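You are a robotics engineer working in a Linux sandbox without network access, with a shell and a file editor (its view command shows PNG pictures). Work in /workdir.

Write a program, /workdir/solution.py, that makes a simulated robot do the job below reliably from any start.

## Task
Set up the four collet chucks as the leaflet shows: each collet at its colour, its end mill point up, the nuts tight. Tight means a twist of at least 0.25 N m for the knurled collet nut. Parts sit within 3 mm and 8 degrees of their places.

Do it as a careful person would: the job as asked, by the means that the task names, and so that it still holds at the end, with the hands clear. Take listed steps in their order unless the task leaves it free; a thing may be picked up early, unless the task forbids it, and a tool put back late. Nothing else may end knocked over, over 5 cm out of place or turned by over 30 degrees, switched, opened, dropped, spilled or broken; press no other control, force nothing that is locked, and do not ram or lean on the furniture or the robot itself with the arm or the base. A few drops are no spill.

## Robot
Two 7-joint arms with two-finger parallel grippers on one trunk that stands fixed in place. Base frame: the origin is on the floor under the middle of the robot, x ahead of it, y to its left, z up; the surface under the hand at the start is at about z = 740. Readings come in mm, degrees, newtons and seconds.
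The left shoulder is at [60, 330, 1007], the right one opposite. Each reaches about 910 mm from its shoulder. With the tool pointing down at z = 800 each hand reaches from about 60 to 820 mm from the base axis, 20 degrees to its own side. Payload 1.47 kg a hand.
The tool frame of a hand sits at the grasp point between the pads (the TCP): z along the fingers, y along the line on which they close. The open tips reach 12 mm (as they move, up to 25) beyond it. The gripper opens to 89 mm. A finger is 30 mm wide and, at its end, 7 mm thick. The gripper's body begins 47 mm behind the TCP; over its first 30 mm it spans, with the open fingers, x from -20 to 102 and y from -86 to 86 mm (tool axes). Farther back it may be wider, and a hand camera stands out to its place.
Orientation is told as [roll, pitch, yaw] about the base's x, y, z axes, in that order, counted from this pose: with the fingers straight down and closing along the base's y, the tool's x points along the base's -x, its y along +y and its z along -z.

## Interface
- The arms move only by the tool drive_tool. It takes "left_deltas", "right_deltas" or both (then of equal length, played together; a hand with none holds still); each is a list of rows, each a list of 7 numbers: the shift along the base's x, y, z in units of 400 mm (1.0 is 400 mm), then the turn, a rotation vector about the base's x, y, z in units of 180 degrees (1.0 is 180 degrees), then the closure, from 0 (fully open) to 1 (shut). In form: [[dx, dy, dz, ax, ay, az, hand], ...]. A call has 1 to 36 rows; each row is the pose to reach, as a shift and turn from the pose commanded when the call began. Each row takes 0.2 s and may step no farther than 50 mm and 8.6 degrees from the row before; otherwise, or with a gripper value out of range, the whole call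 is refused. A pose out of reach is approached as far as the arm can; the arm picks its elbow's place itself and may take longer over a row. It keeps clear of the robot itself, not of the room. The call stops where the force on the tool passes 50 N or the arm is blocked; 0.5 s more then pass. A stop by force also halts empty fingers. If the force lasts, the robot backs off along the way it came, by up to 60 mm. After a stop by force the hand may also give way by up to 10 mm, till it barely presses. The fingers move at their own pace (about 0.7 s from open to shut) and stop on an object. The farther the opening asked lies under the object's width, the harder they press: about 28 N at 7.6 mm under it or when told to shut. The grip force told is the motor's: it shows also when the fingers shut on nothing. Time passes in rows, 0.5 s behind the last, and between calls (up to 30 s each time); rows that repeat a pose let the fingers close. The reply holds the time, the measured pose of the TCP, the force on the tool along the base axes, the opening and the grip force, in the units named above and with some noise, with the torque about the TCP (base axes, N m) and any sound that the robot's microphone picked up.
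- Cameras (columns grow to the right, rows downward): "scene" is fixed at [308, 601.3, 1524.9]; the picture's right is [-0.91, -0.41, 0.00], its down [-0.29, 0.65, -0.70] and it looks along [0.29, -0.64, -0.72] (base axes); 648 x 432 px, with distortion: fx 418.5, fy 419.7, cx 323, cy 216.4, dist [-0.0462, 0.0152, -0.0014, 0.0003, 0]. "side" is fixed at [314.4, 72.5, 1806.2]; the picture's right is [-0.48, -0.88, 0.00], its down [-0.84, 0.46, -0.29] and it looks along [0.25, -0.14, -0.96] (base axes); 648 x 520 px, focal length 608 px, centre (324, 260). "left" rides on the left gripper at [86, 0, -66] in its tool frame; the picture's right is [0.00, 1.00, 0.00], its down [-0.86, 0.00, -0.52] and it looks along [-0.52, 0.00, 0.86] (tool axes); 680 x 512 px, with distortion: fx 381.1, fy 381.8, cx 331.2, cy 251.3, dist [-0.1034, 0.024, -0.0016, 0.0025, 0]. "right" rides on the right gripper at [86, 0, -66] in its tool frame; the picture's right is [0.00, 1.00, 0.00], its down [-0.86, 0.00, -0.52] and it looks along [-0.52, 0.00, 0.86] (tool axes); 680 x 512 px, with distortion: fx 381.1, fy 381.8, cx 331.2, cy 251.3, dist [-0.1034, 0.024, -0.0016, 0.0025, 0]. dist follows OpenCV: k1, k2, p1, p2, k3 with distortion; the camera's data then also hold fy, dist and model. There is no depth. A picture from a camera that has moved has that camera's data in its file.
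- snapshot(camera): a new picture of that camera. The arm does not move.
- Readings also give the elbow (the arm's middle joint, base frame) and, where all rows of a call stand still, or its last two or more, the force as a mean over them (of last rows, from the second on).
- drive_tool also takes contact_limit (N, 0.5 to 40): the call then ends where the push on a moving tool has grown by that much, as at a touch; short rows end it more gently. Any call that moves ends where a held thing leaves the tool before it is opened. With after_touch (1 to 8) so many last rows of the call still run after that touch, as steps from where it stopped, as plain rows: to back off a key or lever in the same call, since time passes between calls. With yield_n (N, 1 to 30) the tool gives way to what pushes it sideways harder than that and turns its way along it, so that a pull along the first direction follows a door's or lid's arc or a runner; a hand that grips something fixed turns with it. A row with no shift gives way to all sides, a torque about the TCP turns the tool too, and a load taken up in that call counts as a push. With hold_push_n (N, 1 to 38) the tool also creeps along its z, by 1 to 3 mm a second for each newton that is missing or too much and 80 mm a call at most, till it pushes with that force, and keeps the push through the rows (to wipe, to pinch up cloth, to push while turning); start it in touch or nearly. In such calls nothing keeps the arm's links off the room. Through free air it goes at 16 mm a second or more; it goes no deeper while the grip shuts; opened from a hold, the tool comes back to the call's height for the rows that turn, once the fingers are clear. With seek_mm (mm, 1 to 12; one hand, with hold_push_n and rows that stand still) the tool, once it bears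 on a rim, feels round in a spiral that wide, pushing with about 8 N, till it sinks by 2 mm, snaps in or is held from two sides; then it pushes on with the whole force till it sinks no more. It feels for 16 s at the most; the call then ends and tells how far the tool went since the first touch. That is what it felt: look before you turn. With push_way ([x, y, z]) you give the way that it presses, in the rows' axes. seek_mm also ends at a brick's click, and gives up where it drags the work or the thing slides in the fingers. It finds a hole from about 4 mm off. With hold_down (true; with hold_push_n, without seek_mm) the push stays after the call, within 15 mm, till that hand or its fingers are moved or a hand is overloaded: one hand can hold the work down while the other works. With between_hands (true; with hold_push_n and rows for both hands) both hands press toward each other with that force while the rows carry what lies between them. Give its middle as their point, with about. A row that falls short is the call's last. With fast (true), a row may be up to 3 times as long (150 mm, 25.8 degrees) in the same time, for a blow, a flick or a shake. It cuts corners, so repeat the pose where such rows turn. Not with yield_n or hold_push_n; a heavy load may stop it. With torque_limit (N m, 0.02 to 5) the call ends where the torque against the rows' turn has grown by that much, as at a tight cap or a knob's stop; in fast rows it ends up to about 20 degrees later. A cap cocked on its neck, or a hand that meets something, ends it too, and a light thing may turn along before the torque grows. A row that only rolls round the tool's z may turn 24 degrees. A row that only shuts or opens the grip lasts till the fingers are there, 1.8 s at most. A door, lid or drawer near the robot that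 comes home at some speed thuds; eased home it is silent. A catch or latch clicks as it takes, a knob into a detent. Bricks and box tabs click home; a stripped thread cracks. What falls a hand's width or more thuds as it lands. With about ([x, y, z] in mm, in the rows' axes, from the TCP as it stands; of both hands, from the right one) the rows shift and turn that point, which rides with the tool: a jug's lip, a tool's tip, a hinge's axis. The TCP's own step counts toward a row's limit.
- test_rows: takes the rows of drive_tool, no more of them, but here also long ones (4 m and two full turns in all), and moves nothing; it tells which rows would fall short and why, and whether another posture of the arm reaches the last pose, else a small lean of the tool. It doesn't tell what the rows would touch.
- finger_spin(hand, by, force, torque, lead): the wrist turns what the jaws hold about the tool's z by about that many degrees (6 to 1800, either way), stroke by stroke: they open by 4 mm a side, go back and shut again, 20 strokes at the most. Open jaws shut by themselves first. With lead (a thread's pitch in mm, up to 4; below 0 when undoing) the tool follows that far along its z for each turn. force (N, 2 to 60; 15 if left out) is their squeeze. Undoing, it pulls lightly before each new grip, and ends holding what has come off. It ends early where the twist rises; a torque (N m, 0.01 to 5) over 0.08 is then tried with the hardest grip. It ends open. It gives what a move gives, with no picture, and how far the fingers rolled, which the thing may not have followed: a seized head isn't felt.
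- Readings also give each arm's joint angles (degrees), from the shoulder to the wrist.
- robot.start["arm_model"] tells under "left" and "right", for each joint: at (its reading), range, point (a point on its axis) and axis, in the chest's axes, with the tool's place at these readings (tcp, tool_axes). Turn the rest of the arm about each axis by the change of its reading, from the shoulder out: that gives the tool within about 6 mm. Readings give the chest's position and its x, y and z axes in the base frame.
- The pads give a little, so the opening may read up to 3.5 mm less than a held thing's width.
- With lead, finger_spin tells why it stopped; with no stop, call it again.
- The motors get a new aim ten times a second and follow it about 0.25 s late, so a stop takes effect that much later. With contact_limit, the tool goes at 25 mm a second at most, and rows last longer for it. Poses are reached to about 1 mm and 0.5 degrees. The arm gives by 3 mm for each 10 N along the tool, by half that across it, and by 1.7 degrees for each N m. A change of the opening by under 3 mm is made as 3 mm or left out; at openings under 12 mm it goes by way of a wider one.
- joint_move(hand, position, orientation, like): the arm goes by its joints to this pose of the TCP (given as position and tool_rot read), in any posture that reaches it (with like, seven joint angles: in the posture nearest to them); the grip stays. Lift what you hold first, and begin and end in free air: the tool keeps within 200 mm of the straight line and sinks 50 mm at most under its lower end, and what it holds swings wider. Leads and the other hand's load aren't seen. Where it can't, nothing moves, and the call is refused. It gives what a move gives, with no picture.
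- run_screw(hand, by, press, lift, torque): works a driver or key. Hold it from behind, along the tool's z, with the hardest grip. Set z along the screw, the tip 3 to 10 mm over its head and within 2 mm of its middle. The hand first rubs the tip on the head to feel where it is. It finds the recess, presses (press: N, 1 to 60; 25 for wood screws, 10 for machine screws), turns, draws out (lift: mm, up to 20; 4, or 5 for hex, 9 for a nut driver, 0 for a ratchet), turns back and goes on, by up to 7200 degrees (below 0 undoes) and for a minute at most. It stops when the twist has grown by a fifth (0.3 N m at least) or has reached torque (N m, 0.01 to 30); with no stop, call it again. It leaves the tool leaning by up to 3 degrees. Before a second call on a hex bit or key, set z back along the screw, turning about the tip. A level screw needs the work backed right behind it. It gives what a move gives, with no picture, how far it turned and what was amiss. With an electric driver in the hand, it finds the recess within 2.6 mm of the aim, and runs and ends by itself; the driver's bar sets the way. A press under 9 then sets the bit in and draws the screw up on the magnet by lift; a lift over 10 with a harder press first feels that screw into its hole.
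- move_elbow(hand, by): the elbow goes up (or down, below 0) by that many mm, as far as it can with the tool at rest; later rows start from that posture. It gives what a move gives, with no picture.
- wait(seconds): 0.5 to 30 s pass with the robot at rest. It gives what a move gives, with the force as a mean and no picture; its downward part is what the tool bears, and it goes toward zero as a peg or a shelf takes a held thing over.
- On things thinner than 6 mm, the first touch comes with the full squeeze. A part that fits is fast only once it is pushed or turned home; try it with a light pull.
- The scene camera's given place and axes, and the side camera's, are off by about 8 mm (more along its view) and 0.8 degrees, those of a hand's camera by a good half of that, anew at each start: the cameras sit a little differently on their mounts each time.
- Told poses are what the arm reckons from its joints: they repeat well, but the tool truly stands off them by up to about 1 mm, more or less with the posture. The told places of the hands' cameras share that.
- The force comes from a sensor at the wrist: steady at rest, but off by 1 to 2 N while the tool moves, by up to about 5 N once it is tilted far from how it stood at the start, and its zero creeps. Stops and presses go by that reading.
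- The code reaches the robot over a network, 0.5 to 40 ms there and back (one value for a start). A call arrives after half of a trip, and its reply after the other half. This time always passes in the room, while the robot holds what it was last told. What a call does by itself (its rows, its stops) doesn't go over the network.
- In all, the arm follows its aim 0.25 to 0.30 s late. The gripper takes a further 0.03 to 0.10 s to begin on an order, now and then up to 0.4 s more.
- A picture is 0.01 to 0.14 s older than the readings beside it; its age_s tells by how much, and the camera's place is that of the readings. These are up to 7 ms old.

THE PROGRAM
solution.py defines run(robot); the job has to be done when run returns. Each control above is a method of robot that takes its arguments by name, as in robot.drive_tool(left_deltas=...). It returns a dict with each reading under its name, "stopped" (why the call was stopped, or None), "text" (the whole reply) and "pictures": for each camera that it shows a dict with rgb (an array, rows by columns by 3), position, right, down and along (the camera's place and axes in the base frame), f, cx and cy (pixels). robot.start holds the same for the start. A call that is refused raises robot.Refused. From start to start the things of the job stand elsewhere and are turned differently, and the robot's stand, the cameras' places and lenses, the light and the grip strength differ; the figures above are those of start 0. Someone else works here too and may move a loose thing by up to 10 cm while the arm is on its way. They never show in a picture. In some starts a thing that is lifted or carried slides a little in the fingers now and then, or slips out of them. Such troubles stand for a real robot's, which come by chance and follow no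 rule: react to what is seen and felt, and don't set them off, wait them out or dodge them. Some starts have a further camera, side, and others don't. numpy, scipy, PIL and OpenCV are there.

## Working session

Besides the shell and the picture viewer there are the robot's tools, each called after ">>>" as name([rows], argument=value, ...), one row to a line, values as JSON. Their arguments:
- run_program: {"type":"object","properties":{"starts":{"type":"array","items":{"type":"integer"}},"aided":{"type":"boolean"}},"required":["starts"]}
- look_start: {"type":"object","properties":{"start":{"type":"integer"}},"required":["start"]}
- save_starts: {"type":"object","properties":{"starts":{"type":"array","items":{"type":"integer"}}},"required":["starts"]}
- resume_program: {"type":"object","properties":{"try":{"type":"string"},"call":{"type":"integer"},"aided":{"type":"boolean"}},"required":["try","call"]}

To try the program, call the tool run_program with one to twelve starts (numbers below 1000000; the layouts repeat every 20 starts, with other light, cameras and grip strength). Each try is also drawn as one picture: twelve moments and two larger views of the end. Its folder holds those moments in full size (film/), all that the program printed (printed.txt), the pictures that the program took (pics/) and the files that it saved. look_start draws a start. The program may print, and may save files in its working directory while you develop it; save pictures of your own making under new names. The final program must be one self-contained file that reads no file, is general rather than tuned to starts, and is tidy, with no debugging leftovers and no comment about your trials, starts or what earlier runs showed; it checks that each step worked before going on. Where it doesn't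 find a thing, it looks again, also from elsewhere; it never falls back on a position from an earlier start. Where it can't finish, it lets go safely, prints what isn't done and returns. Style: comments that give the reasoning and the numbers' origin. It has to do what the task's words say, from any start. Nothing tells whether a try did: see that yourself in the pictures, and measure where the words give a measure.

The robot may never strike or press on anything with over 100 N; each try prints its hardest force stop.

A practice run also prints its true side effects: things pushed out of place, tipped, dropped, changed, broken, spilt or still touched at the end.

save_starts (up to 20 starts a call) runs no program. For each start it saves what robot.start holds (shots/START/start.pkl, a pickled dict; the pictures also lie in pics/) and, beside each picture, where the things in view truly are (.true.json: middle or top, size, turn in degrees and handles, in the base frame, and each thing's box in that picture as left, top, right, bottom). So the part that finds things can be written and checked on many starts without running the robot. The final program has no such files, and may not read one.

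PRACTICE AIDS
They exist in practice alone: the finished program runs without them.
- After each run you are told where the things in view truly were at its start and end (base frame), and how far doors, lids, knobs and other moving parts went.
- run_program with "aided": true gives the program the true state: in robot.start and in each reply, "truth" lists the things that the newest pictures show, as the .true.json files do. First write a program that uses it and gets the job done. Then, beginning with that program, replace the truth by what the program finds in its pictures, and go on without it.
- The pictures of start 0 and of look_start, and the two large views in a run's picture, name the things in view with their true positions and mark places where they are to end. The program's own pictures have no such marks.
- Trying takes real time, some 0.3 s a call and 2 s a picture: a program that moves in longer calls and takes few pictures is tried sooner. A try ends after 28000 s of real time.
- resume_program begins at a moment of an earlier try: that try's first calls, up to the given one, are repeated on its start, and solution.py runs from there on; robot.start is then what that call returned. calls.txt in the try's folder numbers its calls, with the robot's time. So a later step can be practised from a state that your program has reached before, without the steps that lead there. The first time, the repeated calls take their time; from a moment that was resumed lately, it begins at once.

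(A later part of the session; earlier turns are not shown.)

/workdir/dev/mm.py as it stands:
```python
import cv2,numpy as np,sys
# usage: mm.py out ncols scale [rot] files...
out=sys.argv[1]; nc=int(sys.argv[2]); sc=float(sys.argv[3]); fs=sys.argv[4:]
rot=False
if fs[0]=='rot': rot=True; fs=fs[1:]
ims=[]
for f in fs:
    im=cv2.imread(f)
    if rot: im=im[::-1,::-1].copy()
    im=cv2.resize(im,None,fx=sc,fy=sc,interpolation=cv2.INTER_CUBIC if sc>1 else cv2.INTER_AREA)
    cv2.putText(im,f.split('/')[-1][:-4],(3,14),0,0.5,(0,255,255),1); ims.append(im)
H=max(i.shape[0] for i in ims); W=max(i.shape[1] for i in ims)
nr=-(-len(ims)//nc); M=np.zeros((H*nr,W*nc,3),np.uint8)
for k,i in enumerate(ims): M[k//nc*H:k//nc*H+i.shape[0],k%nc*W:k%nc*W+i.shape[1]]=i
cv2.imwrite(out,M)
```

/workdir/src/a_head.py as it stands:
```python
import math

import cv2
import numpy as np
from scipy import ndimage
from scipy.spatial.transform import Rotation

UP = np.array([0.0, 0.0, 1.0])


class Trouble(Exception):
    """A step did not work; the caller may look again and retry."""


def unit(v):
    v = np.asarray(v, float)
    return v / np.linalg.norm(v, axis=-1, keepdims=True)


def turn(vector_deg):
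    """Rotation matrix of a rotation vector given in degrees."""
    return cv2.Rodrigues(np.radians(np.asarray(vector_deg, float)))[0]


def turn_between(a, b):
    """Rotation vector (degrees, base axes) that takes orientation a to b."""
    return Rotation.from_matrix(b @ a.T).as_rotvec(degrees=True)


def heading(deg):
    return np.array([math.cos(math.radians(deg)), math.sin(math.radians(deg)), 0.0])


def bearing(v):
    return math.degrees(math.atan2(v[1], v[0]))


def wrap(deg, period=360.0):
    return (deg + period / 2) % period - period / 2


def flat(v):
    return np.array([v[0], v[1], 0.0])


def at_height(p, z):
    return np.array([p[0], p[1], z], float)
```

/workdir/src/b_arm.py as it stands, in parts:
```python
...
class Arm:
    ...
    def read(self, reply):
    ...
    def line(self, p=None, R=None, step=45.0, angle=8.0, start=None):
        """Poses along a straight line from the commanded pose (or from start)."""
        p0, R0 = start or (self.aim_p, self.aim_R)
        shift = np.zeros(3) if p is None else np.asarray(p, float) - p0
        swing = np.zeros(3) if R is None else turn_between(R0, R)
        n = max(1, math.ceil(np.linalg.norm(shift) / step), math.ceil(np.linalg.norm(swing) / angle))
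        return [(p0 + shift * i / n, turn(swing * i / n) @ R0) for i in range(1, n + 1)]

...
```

```bash
cd /workdir && cat solution.py | tail -80; cat shots/16/pics/000_left.json; cat shots/16/pics/000_scene.true.json | head -c 5000
```

```text
            raise Trouble(f"the {self.side} hand was stopped: {stop}")
        self.settle()

    def move(self, p=None, R=None, opening=None, step=45.0):
        self.follow(self.line(p, R, step), opening)

    def swing_to(self, p, R, q, start=None):
        """Poses on a straight line whose axes turn as they would between the two postures,
        so that the wrist goes the way round that its range allows."""
        p0, R0 = start or (self.aim_p, self.aim_R)
        q0 = self.q
        n = max(1, math.ceil(np.linalg.norm(p - p0) / 45))
        while True:
            shares = np.arange(1, n + 1) / n
            way = [self.forward(q0 + (q - q0) * s)[1] for s in shares]
            off = turn_between(self.forward(q0)[1], R0)
            way = [turn(off * (1 - s)) @ w for s, w in zip(shares[:-1], way)] + [R]
            largest = max(np.linalg.norm(turn_between(a, b)) for a, b in zip([R0] + way, way))
            if largest < 8.3:
                return [(p0 + (p - p0) * s, w) for s, w in zip(shares, way)]
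            n = max(n + 1, math.ceil(n * largest / 8.2))

    def travel(self, p, R, height, opening=None):
        """Up to the given height, across, and down to the pose."""
        q = self.posture(p, R)
        if q is None:
            raise Trouble(f"the {self.side} hand can't reach {np.round(p)}")
        height = max(height, p[2])
        poses = self.line(at_height(self.aim_p, height)) if self.aim_p[2] < height - 1 else []
        poses += self.swing_to(at_height(p, height), R, q, poses[-1] if poses else None)
        if p[2] < height - 1:
            poses += self.line(p, step=30.0, start=poses[-1])
        self.follow(poses, opening)

    def joint_move(self, p, R, q):
        orientation = Rotation.from_matrix(R @ FINGERS_DOWN).as_euler("xyz", degrees=True)
        reply = self.read(self.robot.joint_move(hand=self.side, position=list(p), orientation=list(orientation), like=list(q)))
        self.aim_p, self.aim_R = self.p, self.R
        if reply["stopped"]:
            raise Trouble(f"the {self.side} arm was stopped: {reply['stopped']}")

import pickle,time
np.set_printoptions(precision=2,suppress=True,linewidth=200)
def snap(A,name,cam=None):
    r=A.robot.snapshot(camera=cam or A.side)
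    pic=dict(r['pictures'][cam or A.side]); pic.update(tp=A.p,tR=A.R,w=A.width,truth=r.get('truth'),side=A.side,q=A.q)
    pickle.dump(pic,open(name+'.pkl','wb')); cv2.imwrite(name+'.png',pic['rgb'][:,:,::-1])
    return pic
def st(A,tag=''):
    print(tag,A.side,'t',A.reply['clock'],'p',A.p,'d',A.p-A.aim_p,'q',np.round(A.q).astype(int),'w',A.width,'F',A.force,'M',A.moment,A.reply['stopped'] or '')
def aim(target,dist,yaw,lean):
    R=tool_axes(yaw,lean); along=R@np.array([-.516,0,.856])
    return np.array(target,float)-along*dist-R@np.array([86.,0,-66]),R
def park(A):
    sg=1 if A.side=='left' else -1
    p=np.array([400,sg*300,1050.]); R=tool_axes(90 if A.q[6]*sg<0 else -90)
    A.joint_move(p,R,A.posture(p,R)); st(A,'park')
def run(robot):
    L=Arm(robot,'left'); R=Arm(robot,'right')
    park(L); park(R)
    th=robot.start['truth']
    B=np.array([t['centre'] for t in th if 'block' in t['name']][0]); B[2]=802
    for A,B2 in((L,R),(R,L)):
        phi=bearing(B-A.shoulder); k=0
        for a,lean,d in[(45,0,260),(90,0,260),(135,0,260),(180,0,260),(225,0,260),(270,0,260),(315,0,260),(270,30,260),(180,25,260),(90,30,260),(90,0,170),(180,0,170),(270,0,170),(180,-15,260),(100,-15,220)]:
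            try:
                A.travel(*aim(B,d,phi+a,lean),930); st(A); snap(A,f'{A.side}_b{k:02d}'); k+=1
            except Trouble as e: print(e)
        sg=1 if A.side=='left' else -1
        k=0
        for tgt,yaw,lean,d in ([([520,300,830],90,25,260),([520,300,830],180,20,260),([520,300,830],270,25,260),([520,300,830],130,0,200),([520,300,830],60,-15,200),([361,219,763],180,30,190),([361,219,763],90,0,190),([361,219,763],270,0,190)] if A is L else [([580,-330,770],270,30,300),([580,-330,770],180,20,300),([580,-330,770],45,0,250),([580,-330,770],310,0,250),([610,-296,770],270,0,170),([610,-296,770],310,-15,170),([453,-393,760],270,-10,170),([453,-393,760],180,0,150),([453,-393,760],180,30,150),([700,-456,760],310,-15,170)]):
            try:
                A.travel(*aim(tgt,d,yaw,lean),960); st(A); snap(A,f'{A.side}_o{k:02d}'); k+=1
            except Trouble as e: print(e)
        A.travel(np.array([400,sg*300,1050.]),tool_axes(180),1000)
    # one hand seen by the other
    L.travel(np.array([400,150,1020.]),tool_axes(90),1000)
    R.travel(*aim([400,150,1090],420,90,-55),1000); st(R)
    for yaw,w in((90,89),(180,89),(180,50),(180,25),(180,0),(270,25)):
        L.travel(np.array([400,150,1020.]),tool_axes(yaw),1000,opening=w); L.move(); p=snap(R,f'hand_{yaw}_{w}'); st(L); pickle.dump((L.p,L.R),open(f'handpose_{yaw}_{w}.pk','wb'))
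{"position": [375.8, 7.2, 1130.0], "right": [-0.0013, 1.0, -0.0021], "down": [0.8568, 0.0022, 0.5158], "along": [0.5158, -0.0012, -0.8568], "f": 381.1, "cx": 331.2, "cy": 251.3, "fy": 381.8, "dist": [-0.1034, 0.024, -0.0016, 0.0025, 0], "model": "radial", "age_s": 0.119}{"time_s": 0.0, "things": [{"name": "setting block", "centre": [508.0, 36.0, 774.0], "size": [304.0, 110.0, 68.0], "yaw": -171.0, "tilt": 0, "foot_top_z": [740.0, 808.0], "box": [265, 230, 388, 305]}, {"name": "collet chuck", "centre": [520.0, 320.0, 808.0], "size": [46.0, 43.0, 104.0], "yaw": 87.0, "tilt": 0, "foot_top_z": [756.0, 860.0], "box": [335, 363, 357, 388]}, {"name": "red collet", "centre": [587.0, -296.0, 763.0], "size": [25.0, 25.0, 34.0], "yaw": 90.0, "tilt": 0, "foot_top_z": [746.0, 780.0], "box": [276, 164, 285, 175]}, {"name": "six millimetre end mill", "centre": [647.0, -364.0, 774.0], "size": [6.0, 6.0, 57.0], "yaw": 90.0, "tilt": 0, "foot_top_z": [746.0, 803.0]}, {"name": "collet chuck", "centre": [361.0, 219.0, 763.0], "size": [46.0, 43.0, 104.0], "yaw": 84.0, "tilt": 90, "foot_top_z": [733.0, 793.0], "box": [380, 312, 425, 332]}, {"name": "yellow collet", "centre": [720.0, -456.0, 757.0], "size": [25.0, 25.0, 34.0], "yaw": -169.0, "tilt": 0, "foot_top_z": [740.0, 774.0], "box": [230, 134, 238, 145]}, {"name": "eight millimetre end mill", "centre": [647.0, -228.0, 777.0], "size": [8.0, 8.0, 63.0], "yaw": 90.0, "tilt": 0, "foot_top_z": [746.0, 809.0], "box": [260, 180, 265, 194]}, {"name": "collet chuck", "centre": [600.0, 317.0, 808.0], "size": [46.0, 43.0, 104.0], "yaw": 177.0, "tilt": 0, "foot_top_z": [756.0, 860.0], "box": [297, 368, 320, 393]}, {"name": "green collet", "centre": [587.0, -228.0, 763.0], "size": [25.0, 25.0, 34.0], "yaw": 90.0, "tilt": 0, "foot_top_z": [746.0, 780.0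], "box": [279, 181, 288, 192]}, {"name": "ten millimetre end mill", "centre": [647.0, -432.0, 782.0], "size": [10.0, 10.0, 72.0], "yaw": 90.0, "tilt": 0, "foot_top_z": [746.0, 818.0], "box": [253, 127, 260, 144]}, {"name": "collet chuck", "centre": [597.0, 237.0, 808.0], "size": [46.0, 43.0, 104.0], "yaw": 87.0, "tilt": 0, "foot_top_z": [756.0, 860.0], "box": [294, 329, 315, 355]}, {"name": "blue collet", "centre": [587.0, -364.0, 763.0], "size": [25.0, 25.0, 34.0], "yaw": 90.0, "tilt": 0, "foot_top_z": [746.0, 780.0], "box": [274, 147, 282, 158]}, {"name": "twelve millimetre end mill", "centre": [647.0, -296.0, 787.0], "size": [12.0, 12.0, 83.0], "yaw": 90.0, "tilt": 0, "foot_top_z": [746.0, 829.0], "box": [256, 157, 264, 176]}, {"name": "knurled collet nut", "centre": [521.0, -228.0, 767.0], "size": [42.0, 42.0, 22.0], "yaw": 90.0, "tilt": 0, "foot_top_z": [756.0, 778.0], "box": [299, 177, 313, 191]}, {"name": "knurled collet nut", "centre": [521.0, -296.0, 767.0], "size": [42.0, 42.0, 22.0], "yaw": 90.0, "tilt": 0, "foot_top_z": [756.0, 778.0], "box": [295, 159, 310, 174]}, {"name": "knurled collet nut", "centre": [453.0, -393.0, 751.0], "size": [42.0, 42.0, 22.0], "yaw": 163.0, "tilt": 0, "foot_top_z": [740.0, 762.0], "box": [312, 138, 318, 150]}]}
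```

```bash
cd /workdir && python3 dev/mm.py dev/m0.png 3 0.8 runs/007_start16/left_b0{0,1,2,3,7,8}.png runs/007_start16/left_b1{0,1,4}.png; python3 dev/mm.py dev/m1.png 3 0.8 runs/007_start16/left_o0{0,1,2,3,4,5,6,7}.png; python3 dev/mm.py dev/m2.png 3 0.8 runs/007_start16/right_o0{0,1,2,3,4,5,6,7,8}.png
```

```text
(no output)
```

View /workdir/dev/m0.png

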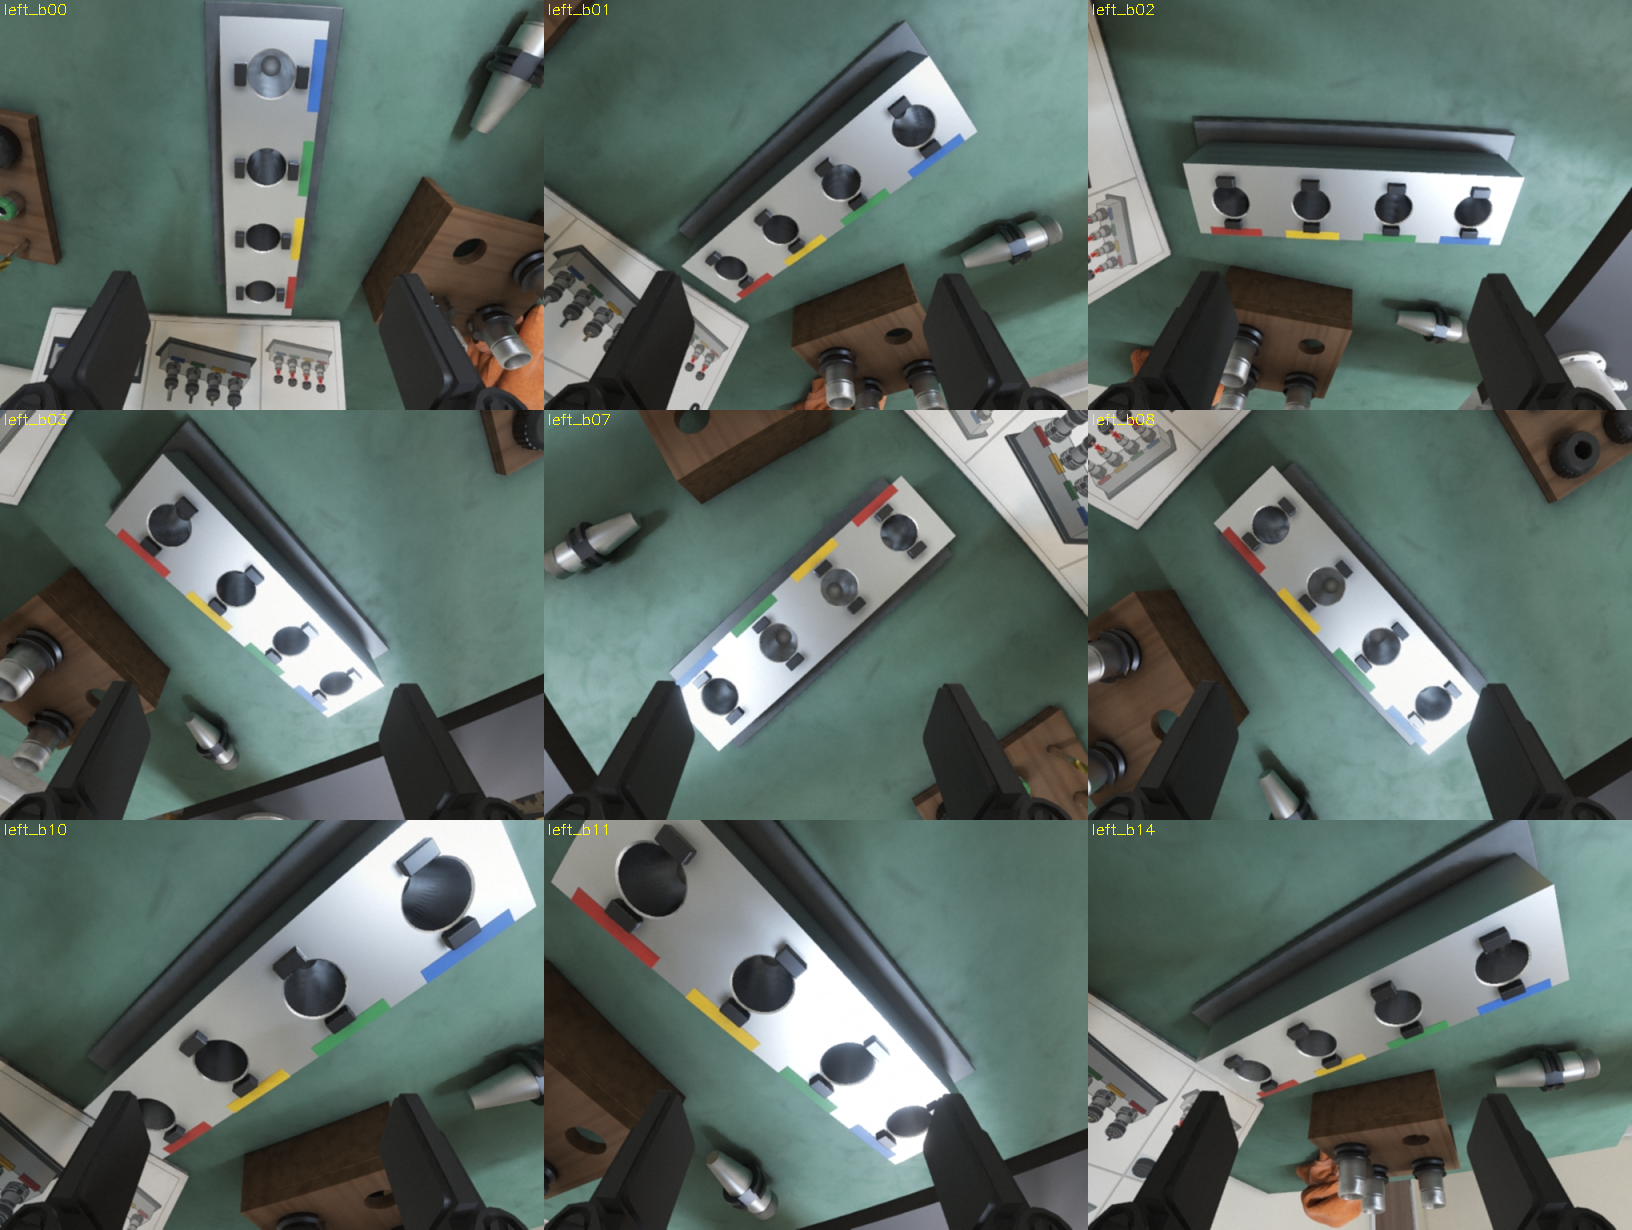

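View /workdir/dev/m1.png

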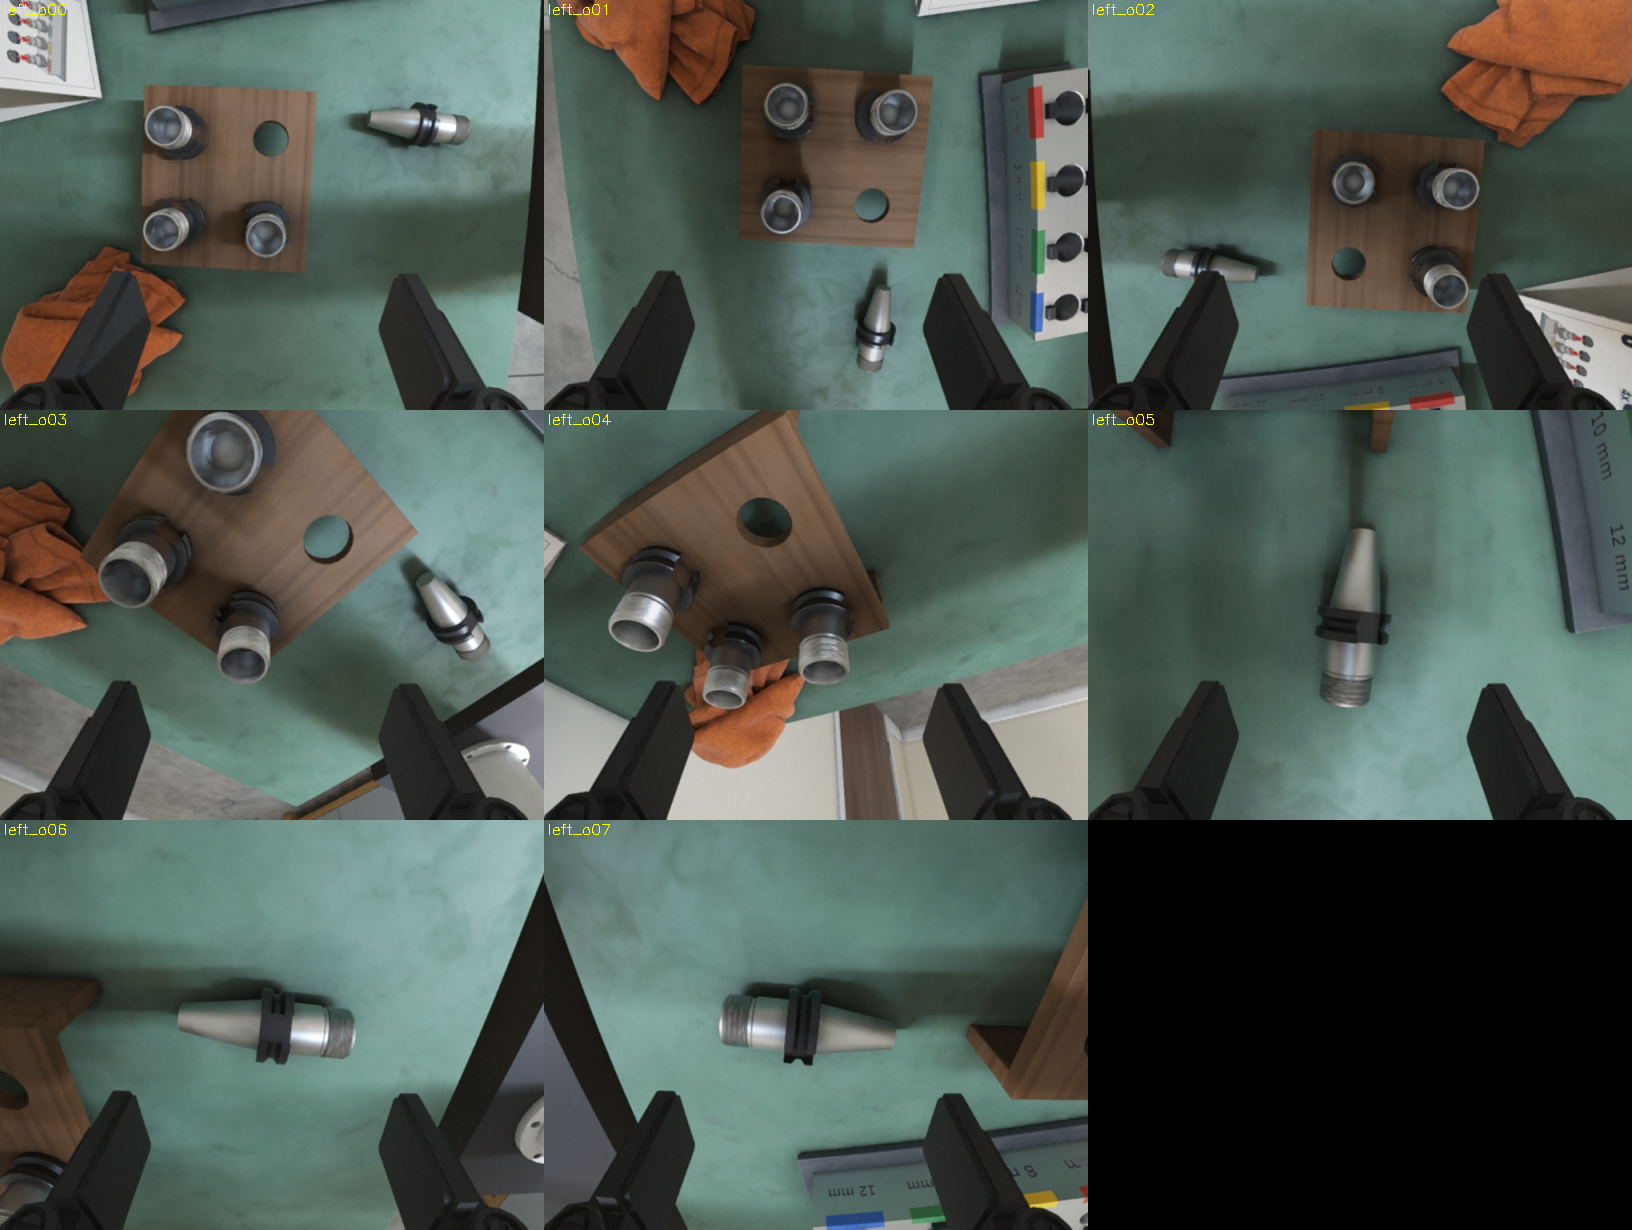

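View /workdir/dev/m2.png

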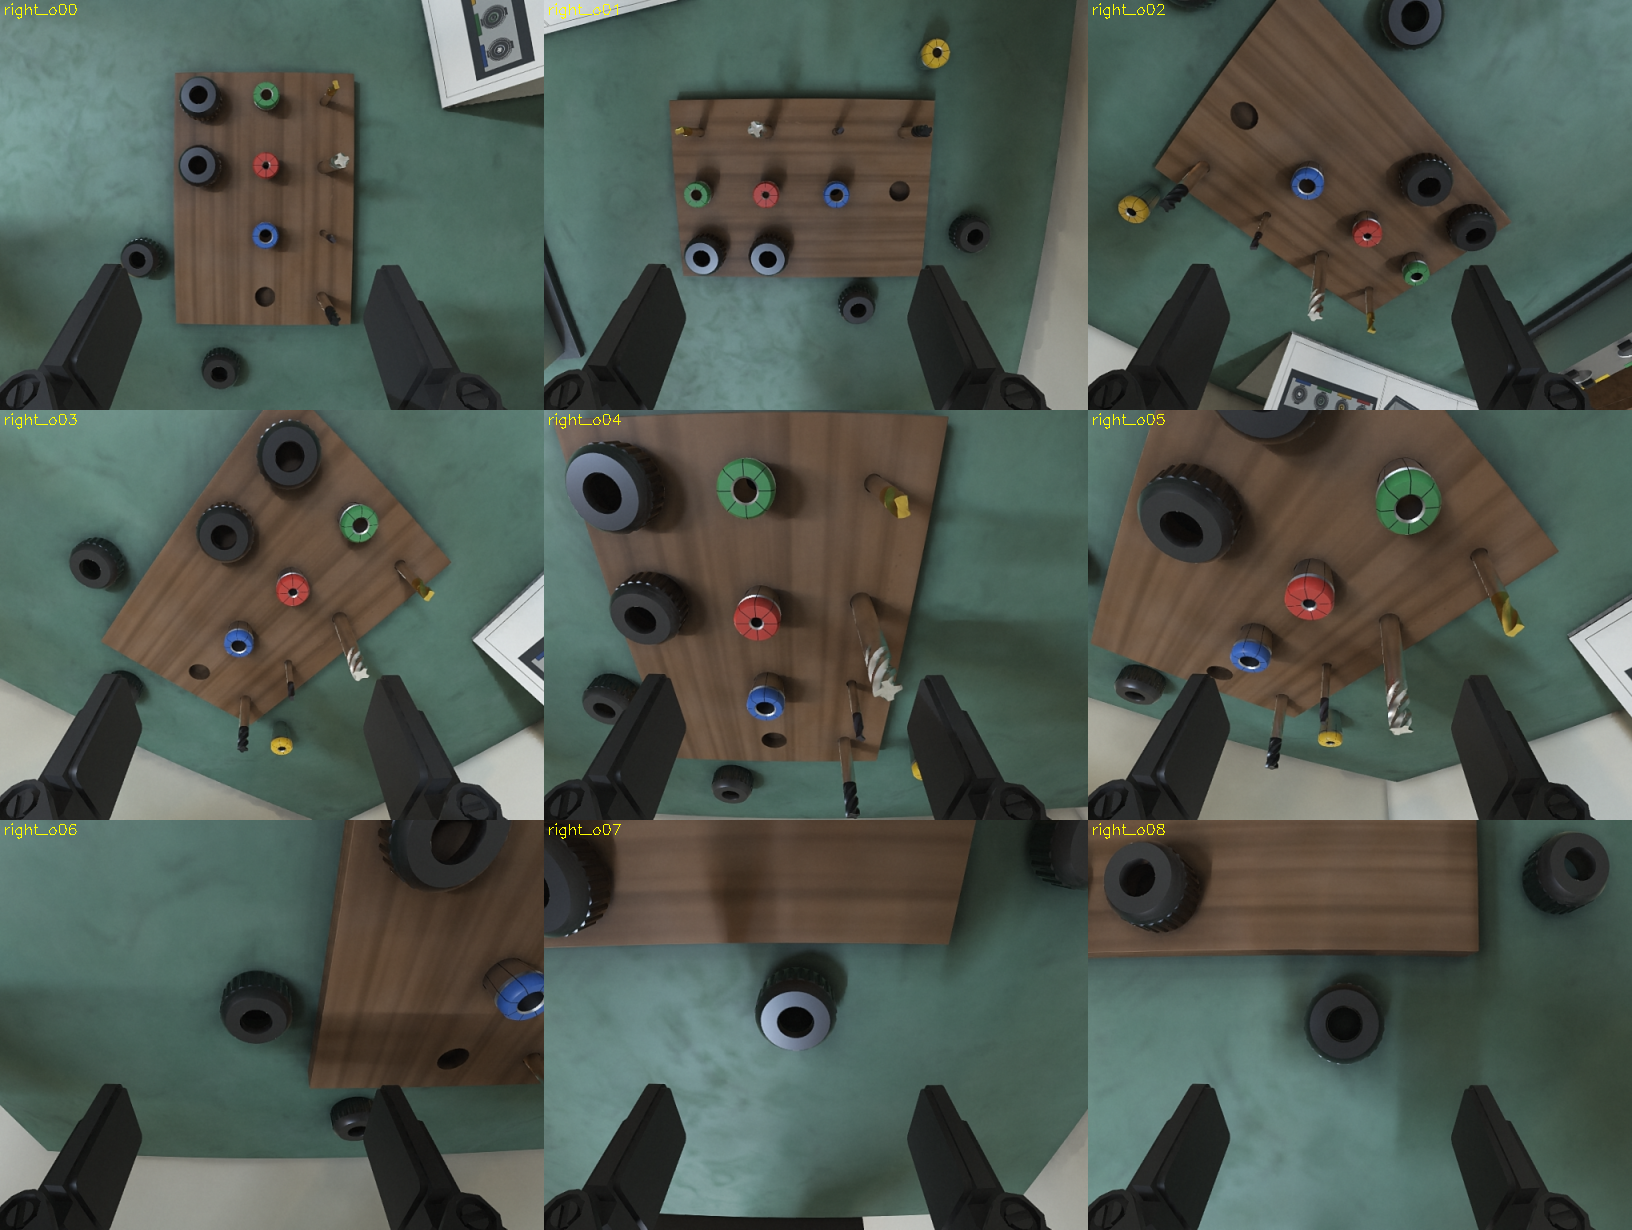

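```bash
mkdir -p /workdir/dev && cd /workdir && cat > dev/v0.py <<'EOF'
import sys,pickle,glob
exec(open('/workdir/src/a_head.py').read())
np.set_printoptions(precision=2,suppress=True,linewidth=200)
class View:
    def __init__(s,pic,mount):
        s.pic=pic; s.rgb=pic['rgb']; s.mount=mount
        s.told_p=np.array(pic['position'],float)
        s.told_A=Rotation.from_matrix(np.array([pic['right'],pic['down'],pic['along']],float).T).as_matrix()
        s.f=np.array([pic['f'],pic.get('fy',pic['f'])]); s.c=np.array([pic['cx'],pic['cy']]); s.dist=np.array(pic.get('dist',[0]*5),float)
        s.smooth=cv2.GaussianBlur(s.rgb.astype(np.float32),(0,0),0.7)
    def pose(s,m=None):
        m=s.mount if m is None else m
        return s.told_p+s.told_A@m[:3], s.told_A@turn(m[3:6])
    def project(s,P,m=None):
        m=s.mount if m is None else m
        p,A=s.pose(m); Q=(np.asarray(P,float)-p)@A
        x,y=Q[...,0]/Q[...,2],Q[...,1]/Q[...,2]; r2=x*x+y*y
        k1,k2,p1,p2,_=s.dist; f=s.f; c=s.c
        if len(m)>6: f=f*(1+m[6]/100); c=c+m[7:9]; k1=k1+m[9]/100
        g=1+k1*r2+k2*r2*r2
        return np.stack([x*g+2*p1*x*y+p2*(r2+2*x*x),y*g+p1*(r2+2*y*y)+2*p2*x*y],-1)*f+c
    def rays(s,uv):
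        K=np.array([[s.f[0],0,s.c[0]],[0,s.f[1],s.c[1]],[0,0,1]])
        n=cv2.undistortPoints(np.asarray(uv,float).reshape(-1,1,2),K,s.dist).reshape(-1,2)
        return unit(np.c_[n,np.ones(len(n))]@s.pose()[1].T)
    def on_plane(s,uv,z):
        r=s.rays(uv); p=s.pose()[0]; return p+r*((z-p[2])/r[:,2])[:,None]
    def sample(s,uv,img=None):
        uv=np.asarray(uv,np.float32)
        return cv2.remap(s.smooth if img is None else img,uv[...,0],uv[...,1],cv2.INTER_CUBIC,borderMode=cv2.BORDER_REPLICATE)
    def plane(s,o,a,b,w,h,res):
        u,v=np.meshgrid(np.arange(-w/2,w/2,res),np.arange(-h/2,h/2,res))
        return np.clip(s.sample(s.project(o+u[...,None]*a+v[...,None]*b),s.rgb),0,255).astype(np.uint8)
def load(f,m=None): return View(pickle.load(open(f,'rb')),np.zeros(6) if m is None else m)
def tabs(v):
    hsv=cv2.cvtColor(v.rgb,cv2.COLOR_RGB2HSV)
EOF
cat > dev/ex6.py <<'EOF'
exec(open('dev/v0.py').read())
ims=[]
for f in ['left_b07','left_b08','left_b00','right_b07','right_b08']:
    v=load(f'runs/007_start16/{f}.pkl')
    a=heading(-171); b=np.cross(a,UP)
    ims.append(v.plane(np.array([508,36,802.]),a,b,320,90,0.25))
cv2.imwrite('dev/v.png',np.vstack(ims)[:,:,::-1])
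EOF
python3 dev/ex6.py
```

```text
(no output)
```

View /workdir/dev/v.png

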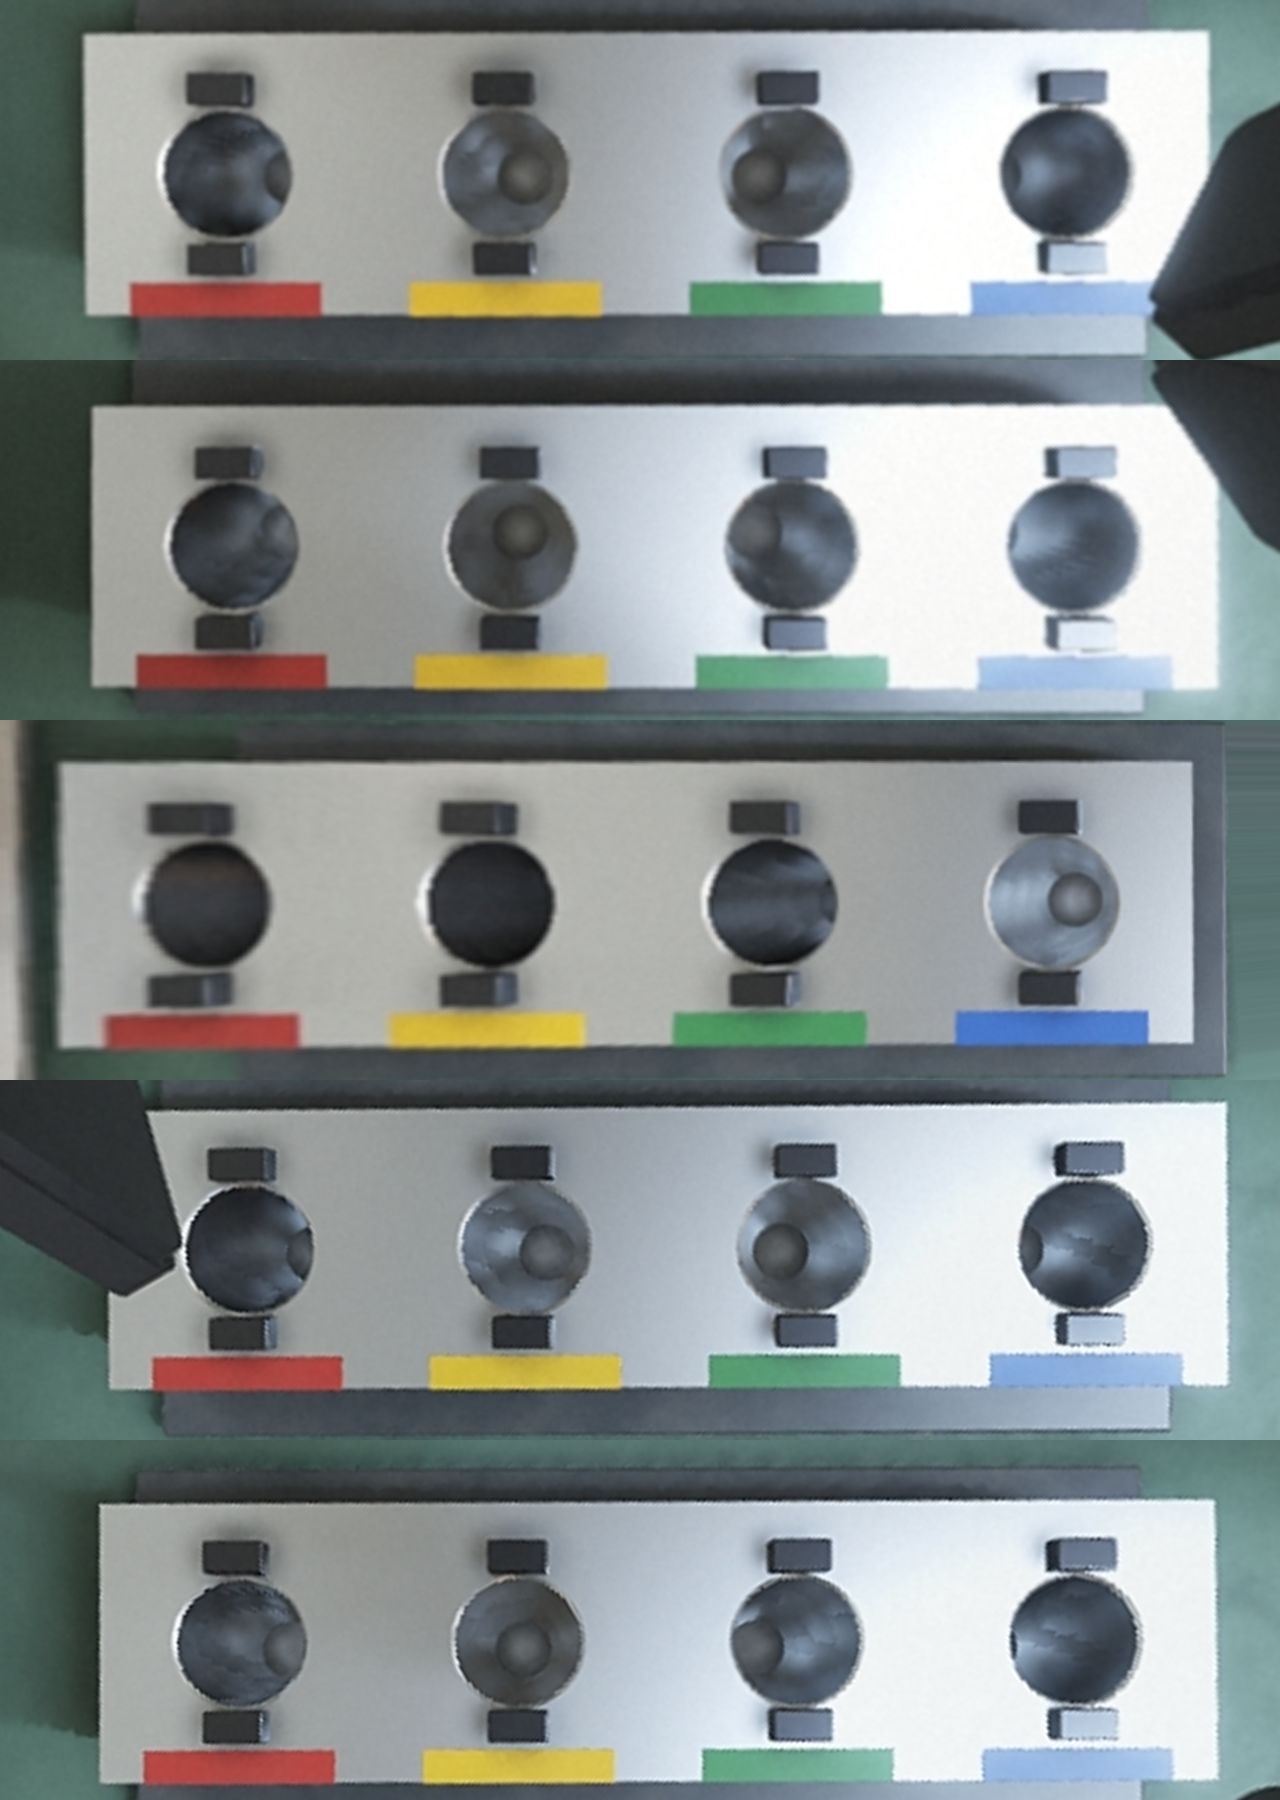

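```bash
cd /workdir && cat >> dev/v0.py <<'EOF'
def seg(a,b,step=4,margin=2):
    a,b=np.array(a,float),np.array(b,float); L=np.linalg.norm(b-a); n=max(1,int((L-2*margin)/step)+1)
    t=(np.linspace(margin,L-margin,n) if n>1 else np.array([L/2]))/L
    return a+t[:,None]*(b-a), np.tile((b-a)/L,(n,1))
def circ(c,r,n=24):
    t=np.linspace(0,2*np.pi,n,endpoint=False)
    return np.array(c)+r*np.c_[np.cos(t),np.sin(t),0*t], np.c_[-np.sin(t),np.cos(t),0*t]
def cat(L): return np.vstack([l[0] for l in L]),np.vstack([l[1] for l in L])
def find_edges(v,P,T,reach,floor=4):
    uv=v.project(P); t=unit(v.project(P+0.1*T)-uv); n=np.c_[-t[:,1],t[:,0]]
    s=np.arange(-reach-1,reach+1.01,0.5)
    prof=sum(v.sample(uv[:,None]+s[None,:,None]*n[:,None]+k*t[:,None]) for k in(-1,0,1))/3
    g=np.linalg.norm(prof[:,2:]-prof[:,:-2],axis=2)/np.sqrt(3); s=s[1:-1]
    peak=(g[:,1:-1]>=g[:,:-2])&(g[:,1:-1]>=g[:,2:])
    sc=np.where(peak,g[:,1:-1],0)*np.exp(-0.5*(s[1:-1]/reach)**2)
    k=sc.argmax(1)+1; i=np.arange(len(k)); a,b,c=g[i,k-1],g[i,k],g[i,k+1]
    off=s[k]+0.25*(a-c)/np.minimum(a-2*b+c,-1e-6)
    ok=(sc.max(1)>0)&(b>floor)&(uv[:,0]>4)&(uv[:,0]<675)&(uv[:,1]>4)&(uv[:,1]<507)
    return uv+off[:,None]*n,n,ok,b
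EOF
cat > dev/ex7.py <<'EOF'
exec(open('dev/v0.py').read())
from scipy.optimize import least_squares
def block(x,g):
    hl,hw,pitch,r,th,tw=g
    L=[seg([-140,35,0],[140,35,0]),seg([-140,-35,0],[140,-35,0]),seg([-140,-35,0],[-140,35,0]),seg([140,-35,0],[140,35,0])]
    L=[(p*[hl/140,hw/35,1],t) for p,t in L]
    for k in range(4):
        c=(k-1.5)*pitch
        p,t=seg([-24,-27,0],[24,-27,0]); L.append((p*[th/24,tw/27,1]+[c,0,0],t))
        for s in(-1,1): 
            p,t=seg([s*24,-27,0],[s*24,-35,0],2); L.append((p*[th/24,1,1]+[c,0,0],t))
    P,T=cat(L); R=turn(UP*x[2]); return P@R.T+[x[0],x[1],x[3]],T@R.T
g0=np.array([140,35,70,16,24,27.])
for side in('left','right'):
    fs=sorted(glob.glob(f'runs/007_start16/{side}_b*.pkl'))
    vs=[load(f) for f in fs]
    x0=np.array([508,36,-171,802.])
    # per view: coarse shift search, then a free fit
    obs=[]
    for v in vs:
        best=None
        for dx in np.arange(-14,15,1.5):
          for dy in np.arange(-14,15,1.5):
            P,T=block(x0+[dx,dy,0,0],g0); uv=v.project(P); t=unit(v.project(P+0.1*T)-uv); n=np.c_[-t[:,1],t[:,0]]
            sc=np.minimum(np.linalg.norm(v.sample((uv+1.5*n)[None])-v.sample((uv-1.5*n)[None]),axis=2),60).sum()
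            if best is None or sc>best[0]: best=sc,dx,dy
        x=x0+[best[1],best[2],0,0]; m=np.zeros(6); v.mount=m
        for reach in(5,4,3,2,1.5):
            P,T=block(x,g0); e,n,ok,b=find_edges(v,P,T,reach)
            r=least_squares(lambda m_:np.r_[((v.project(P,m_)-e)*n).sum(1)[ok],m_/10],m,loss='cauchy',f_scale=reach/4); m[:]=r.x
        res=((v.project(P)-e)*n).sum(1); ok&=abs(res)<0.8
        obs.append((e,n,ok)); print(best[1:],ok.sum(),res[ok].std().round(2),end=' | ')
    print()
    for name,nm,fg,fz in(('mount',6,0,0),('mount+z',6,0,1),('mount+geo',6,1,1),('lens',10,1,1)):
        def resid(p,split=False):
            x=np.r_[p[:3],p[3] if fz else 802]; g=p[4:10] if fg else g0; P,T=block(x,g)
            R=[((v.project(P,p[10:])-e)*n).sum(1)[ok] for v,(e,n,ok) in zip(vs,obs)]
            return R if split else np.concatenate(R)
        r=least_squares(resid,np.r_[x0,g0,np.zeros(nm)],loss='soft_l1',f_scale=0.5)
        print(side,name,r.x[:4],r.x[4:10],r.x[10:],'rms',np.array([q.std() for q in resid(r.x,True)]))
        if name=='mount': np.save(f'dev/mount16_{side}.npy',r.x[10:])
    # per view residual shift
    m=np.load(f'dev/mount16_{side}.npy')
    for v,(e,n,ok) in zip(vs,obs):
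        r=least_squares(lambda x:((v.project(block(x,g0)[0],m)-e)*n).sum(1)[ok],x0); print(r.x,np.round(v.pic['q']))
EOF
python3 dev/ex7.py
```

```text
(np.float64(2.5), np.float64(1.0)) 242 0.26 | (np.float64(1.0), np.float64(2.5)) 235 0.25 | (np.float64(-2.0), np.float64(2.5)) 229 0.22 | (np.float64(-3.5), np.float64(1.0)) 235 0.24 | (np.float64(-2.0), np.float64(-0.5)) 233 0.27 | (np.float64(-2.0), np.float64(-2.0)) 246 0.14 | (np.float64(1.0), np.float64(-3.5)) 245 0.16 | (np.float64(-0.5), np.float64(-2.0)) 225 0.27 | (np.float64(-3.5), np.float64(1.0)) 234 0.31 | (np.float64(1.0), np.float64(1.0)) 232 0.29 | (np.float64(2.5), np.float64(2.5)) 198 0.35 | (np.float64(-8.0), np.float64(1.0)) 189 0.28 | (np.float64(-3.5), np.float64(-2.0)) 209 0.22 | (np.float64(-2.0), np.float64(1.0)) 224 0.25 | (np.float64(-0.5), np.float64(4.0)) 216 0.28 | 
left mount [ 507.59   36.13 -170.89  812.34] [132.61  35.71  69.64  17.45  27.08  27.  ] [ 1.62 -0.75  0.99  0.37 -0.44 -0.2 ] rms [0.62 0.4  0.34 0.73 0.52 0.75 0.44 0.51 0.41 0.75 0.49 0.51 0.62 0.8  0.7 ]
left mount+z [ 507.61   36.11 -170.89  803.11] [131.94  32.46  74.25  20.92  28.82  16.14] [ 1.63 -0.07 -0.02  0.41 -0.44 -0.21] rms [0.55 0.38 0.36 0.7  0.49 0.79 0.4  0.5  0.56 0.57 0.44 0.47 0.66 0.81 0.54]
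left mount+geo [ 507.59   36.13 -170.9   803.06] [139.79  35.19  69.86  10.27  23.88  26.97] [ 1.56 -0.15  0.06  0.4  -0.43 -0.18] rms [0.42 0.29 0.25 0.58 0.45 0.78 0.4  0.41 0.47 0.55 0.34 0.37 0.65 0.7  0.52]
left lens [ 507.67   36.16 -171.13  803.16] [140.66  35.42  70.28 -22.31  24.02  27.14] [ 1.68 -0.42 -0.26  1.22 -0.73  0.05 -0.56 -1.82 -5.98  0.39] rms [0.22 0.29 0.22 0.49 0.5  0.75 0.52 0.41 0.48 0.55 0.32 0.31 0.61 0.67 0.56]
[ 508.24   36.41 -170.88  802.01] [  25.    6.   13.  111.   -2.   63. -130.]
[ 507.98   36.09 -170.93  801.74] [ 29.  14.  10. 102.  -3.  65. -83.]
[ 507.47   35.96 -170.88  801.98] [ 32.  20.   5.  93.  -2.  67. -40.]
[ 506.93   35.61 -171.02  802.25] [34. 23. -1. 88.  0. 69. -0.]
[ 507.71   35.87 -170.92  802.96] [36. 20. -8. 93.  3. 68. 40.]
[ 507.64   37.08 -170.65  802.32] [ 40.  14. -13. 101.   3.  66.  83.]
[ 507.33   35.77 -170.86  802.11] [ 44.   7. -15. 111.   2.  62. 129.]
[ 507.73   36.39 -170.69  802.27] [ 60.  19. -13.  97. -26.  74. 114.]
[ 507.25   36.14 -170.82  802.22] [ 45.  -6. -11. 134.  -3.  28.   2.]
[ 507.63   35.12 -171.01  802.53] [  30.   19.  -14.   96.   34.   78. -119.]
[ 507.88   36.22 -170.89  802.12] [ 46.  18. -14. 109.   5.  53. -93.]
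[ 507.23   36.27 -170.92  801.95] [ 54.  19. -23. 108.   9.  54.  -7.]
[ 507.85   36.4  -170.84  802.49] [ 64.  21. -34. 109.  14.  55.  80.]
[ 506.91   35.89 -171.04  801.51] [ 38.  55. -15.  38.  11. 103.  -4.]
[ 507.65   37.25 -170.87  801.53] [ 51.  22.  -7.  98. -12.  66. -64.]
(np.float64(7.0), np.float64(1.0)) 230 0.22 | (np.float64(5.5), np.float64(5.5)) 231 0.23 | (np.float64(-2.0), np.float64(7.0)) 220 0.31 | (np.float64(-5.0), np.float64(4.0)) 245 0.2 | (np.float64(-6.5), np.float64(-0.5)) 246 0.15 | (np.float64(-5.0), np.float64(-5.0)) 246 0.16 | (np.float64(1.0), np.float64(-6.5)) 245 0.24 | (np.float64(-6.5), np.float64(-5.0)) 230 0.2 | (np.float64(-5.0), np.float64(4.0)) 244 0.22 | (np.float64(5.5), np.float64(4.0)) 227 0.23 | (np.float64(2.5), np.float64(5.5)) 200 0.3 | (np.float64(-6.5), np.float64(2.5)) 180 0.18 | (np.float64(-3.5), np.float64(-5.0)) 225 0.24 | (np.float64(2.5), np.float64(7.0)) 230 0.25 | 
right mount [ 507.79   36.09 -170.14  797.22] [139.98  34.41  72.16  15.67  23.17  27.  ] [ 2.79 -3.4  -1.09 -0.5   0.81 -0.55] rms [0.25 0.45 0.55 0.33 0.24 0.37 0.7  0.71 0.27 0.87 0.44 0.59 0.53 0.41]
right mount+z [ 507.8    36.01 -170.3   804.15] [159.25  39.61  75.48  16.    37.94  40.63] [ 3.07 -1.87 -2.94 -0.39  0.75 -0.41] rms [0.27 0.51 0.44 0.25 0.22 0.42 0.66 0.32 0.5  0.42 0.42 0.6  0.55 0.44]
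right mount+geo [ 507.84   36.04 -170.25  804.14] [140.01  35.21  70.    19.41  23.98  26.96] [ 3.14 -1.97 -3.24 -0.41  0.74 -0.47] rms [0.25 0.5  0.36 0.21 0.16 0.35 0.58 0.29 0.52 0.38 0.36 0.49 0.37 0.36]
right lens [ 507.85   36.05 -170.35  804.21] [141.43  35.51  70.66  57.83  24.23  27.18] [ 3.12 -2.21 -2.6   0.46  0.7  -0.36 -1.08 -0.4  -6.16 -0.12] rms [0.28 0.51 0.31 0.21 0.16 0.32 0.56 0.34 0.33 0.27 0.38 0.42 0.32 0.37]
[ 507.65   36.19 -170.13  801.91] [ 18.  15.  20. 100.  -5.  66. 135.]
[ 508.13   36.54 -170.1   801.89] [ 15.  24.  24.  90. -10.  69.  91.]
[ 507.4    35.96 -170.24  802.63] [ 15.  32.  30.  79. -16.  73.  51.]
[ 507.71   36.04 -170.11  802.46] [ 15.  36.  36.  74. -21.  76.  12.]
[ 507.85   36.05 -170.09  802.02] [ 11.  37.  46.  78. -27.  76. -27.]
[ 507.91   36.28 -170.02  801.75] [  1.  33.  56.  89. -28.  73. -68.]
[ 508.71   35.5  -170.07  801.56] [ -13.   32.   70.   98.  -32.   73. -110.]
[ 507.23   36.87 -170.09  802.83] [-20.  44.  64.  86.  -9.  74. -89.]
[ 507.79   36.23 -170.15  802.34] [-10.   3.  49. 125.  -4.  28.   3.]
[ 508.05   34.9  -170.24  802.54] [ 32.  30.  30.  83. -43.  85. 120.]
[ 507.69   36.26 -170.16  801.75] [ 11.  29.  34.  97. -19.  59. 102.]
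[ 508.13   36.47 -170.17  802.96] [  0.  35.  49.  96. -30.  63.  19.]
[ 508.17   36.03 -170.2   801.88] [-10.  46.  66.  94. -44.  70. -63.]
[ 507.49   36.   -170.17  802.09] [ 2. 35. 36. 85. -6. 70. 76.]
```

```bash
cd /workdir && cat > dev/ex8.py <<'EOF'
exec(open('dev/v0.py').read())
ml=np.load('dev/mount16_left.npy'); mr=np.load('dev/mount16_right.npy')
ims=[]
def grid(im,res,w,h):
    im=im.copy()
    for u in np.arange(-w/2,w/2+.1,10):
        x=int(round((u+w/2)/res)); cv2.line(im,(x,0),(x,12),(255,255,0),1); cv2.putText(im,str(int(u)),(x+2,22),0,0.4,(255,255,0),1)
    for u in np.arange(-h/2,h/2+.1,10):
        x=int(round((u+h/2)/res)); cv2.line(im,(0,x),(12,x),(255,255,0),1)
    return im
for f in ['left_o05','left_o06','left_o07']:
    v=load(f'runs/007_start16/{f}.pkl',ml)
    a=heading(174); o=np.array([361,219,763.]); view=o-v.pose()[0]; b=unit(np.cross(a,view)); 
    im=v.plane(o,a,b,120,60,0.1); im=(255*(im/255.)**0.6).astype(np.uint8)
    ims.append(grid(im,0.1,120,60))
cv2.imwrite('dev/v.png',np.vstack(ims)[:,:,::-1])
EOF
python3 dev/ex8.py
```

```text
(no output)
```

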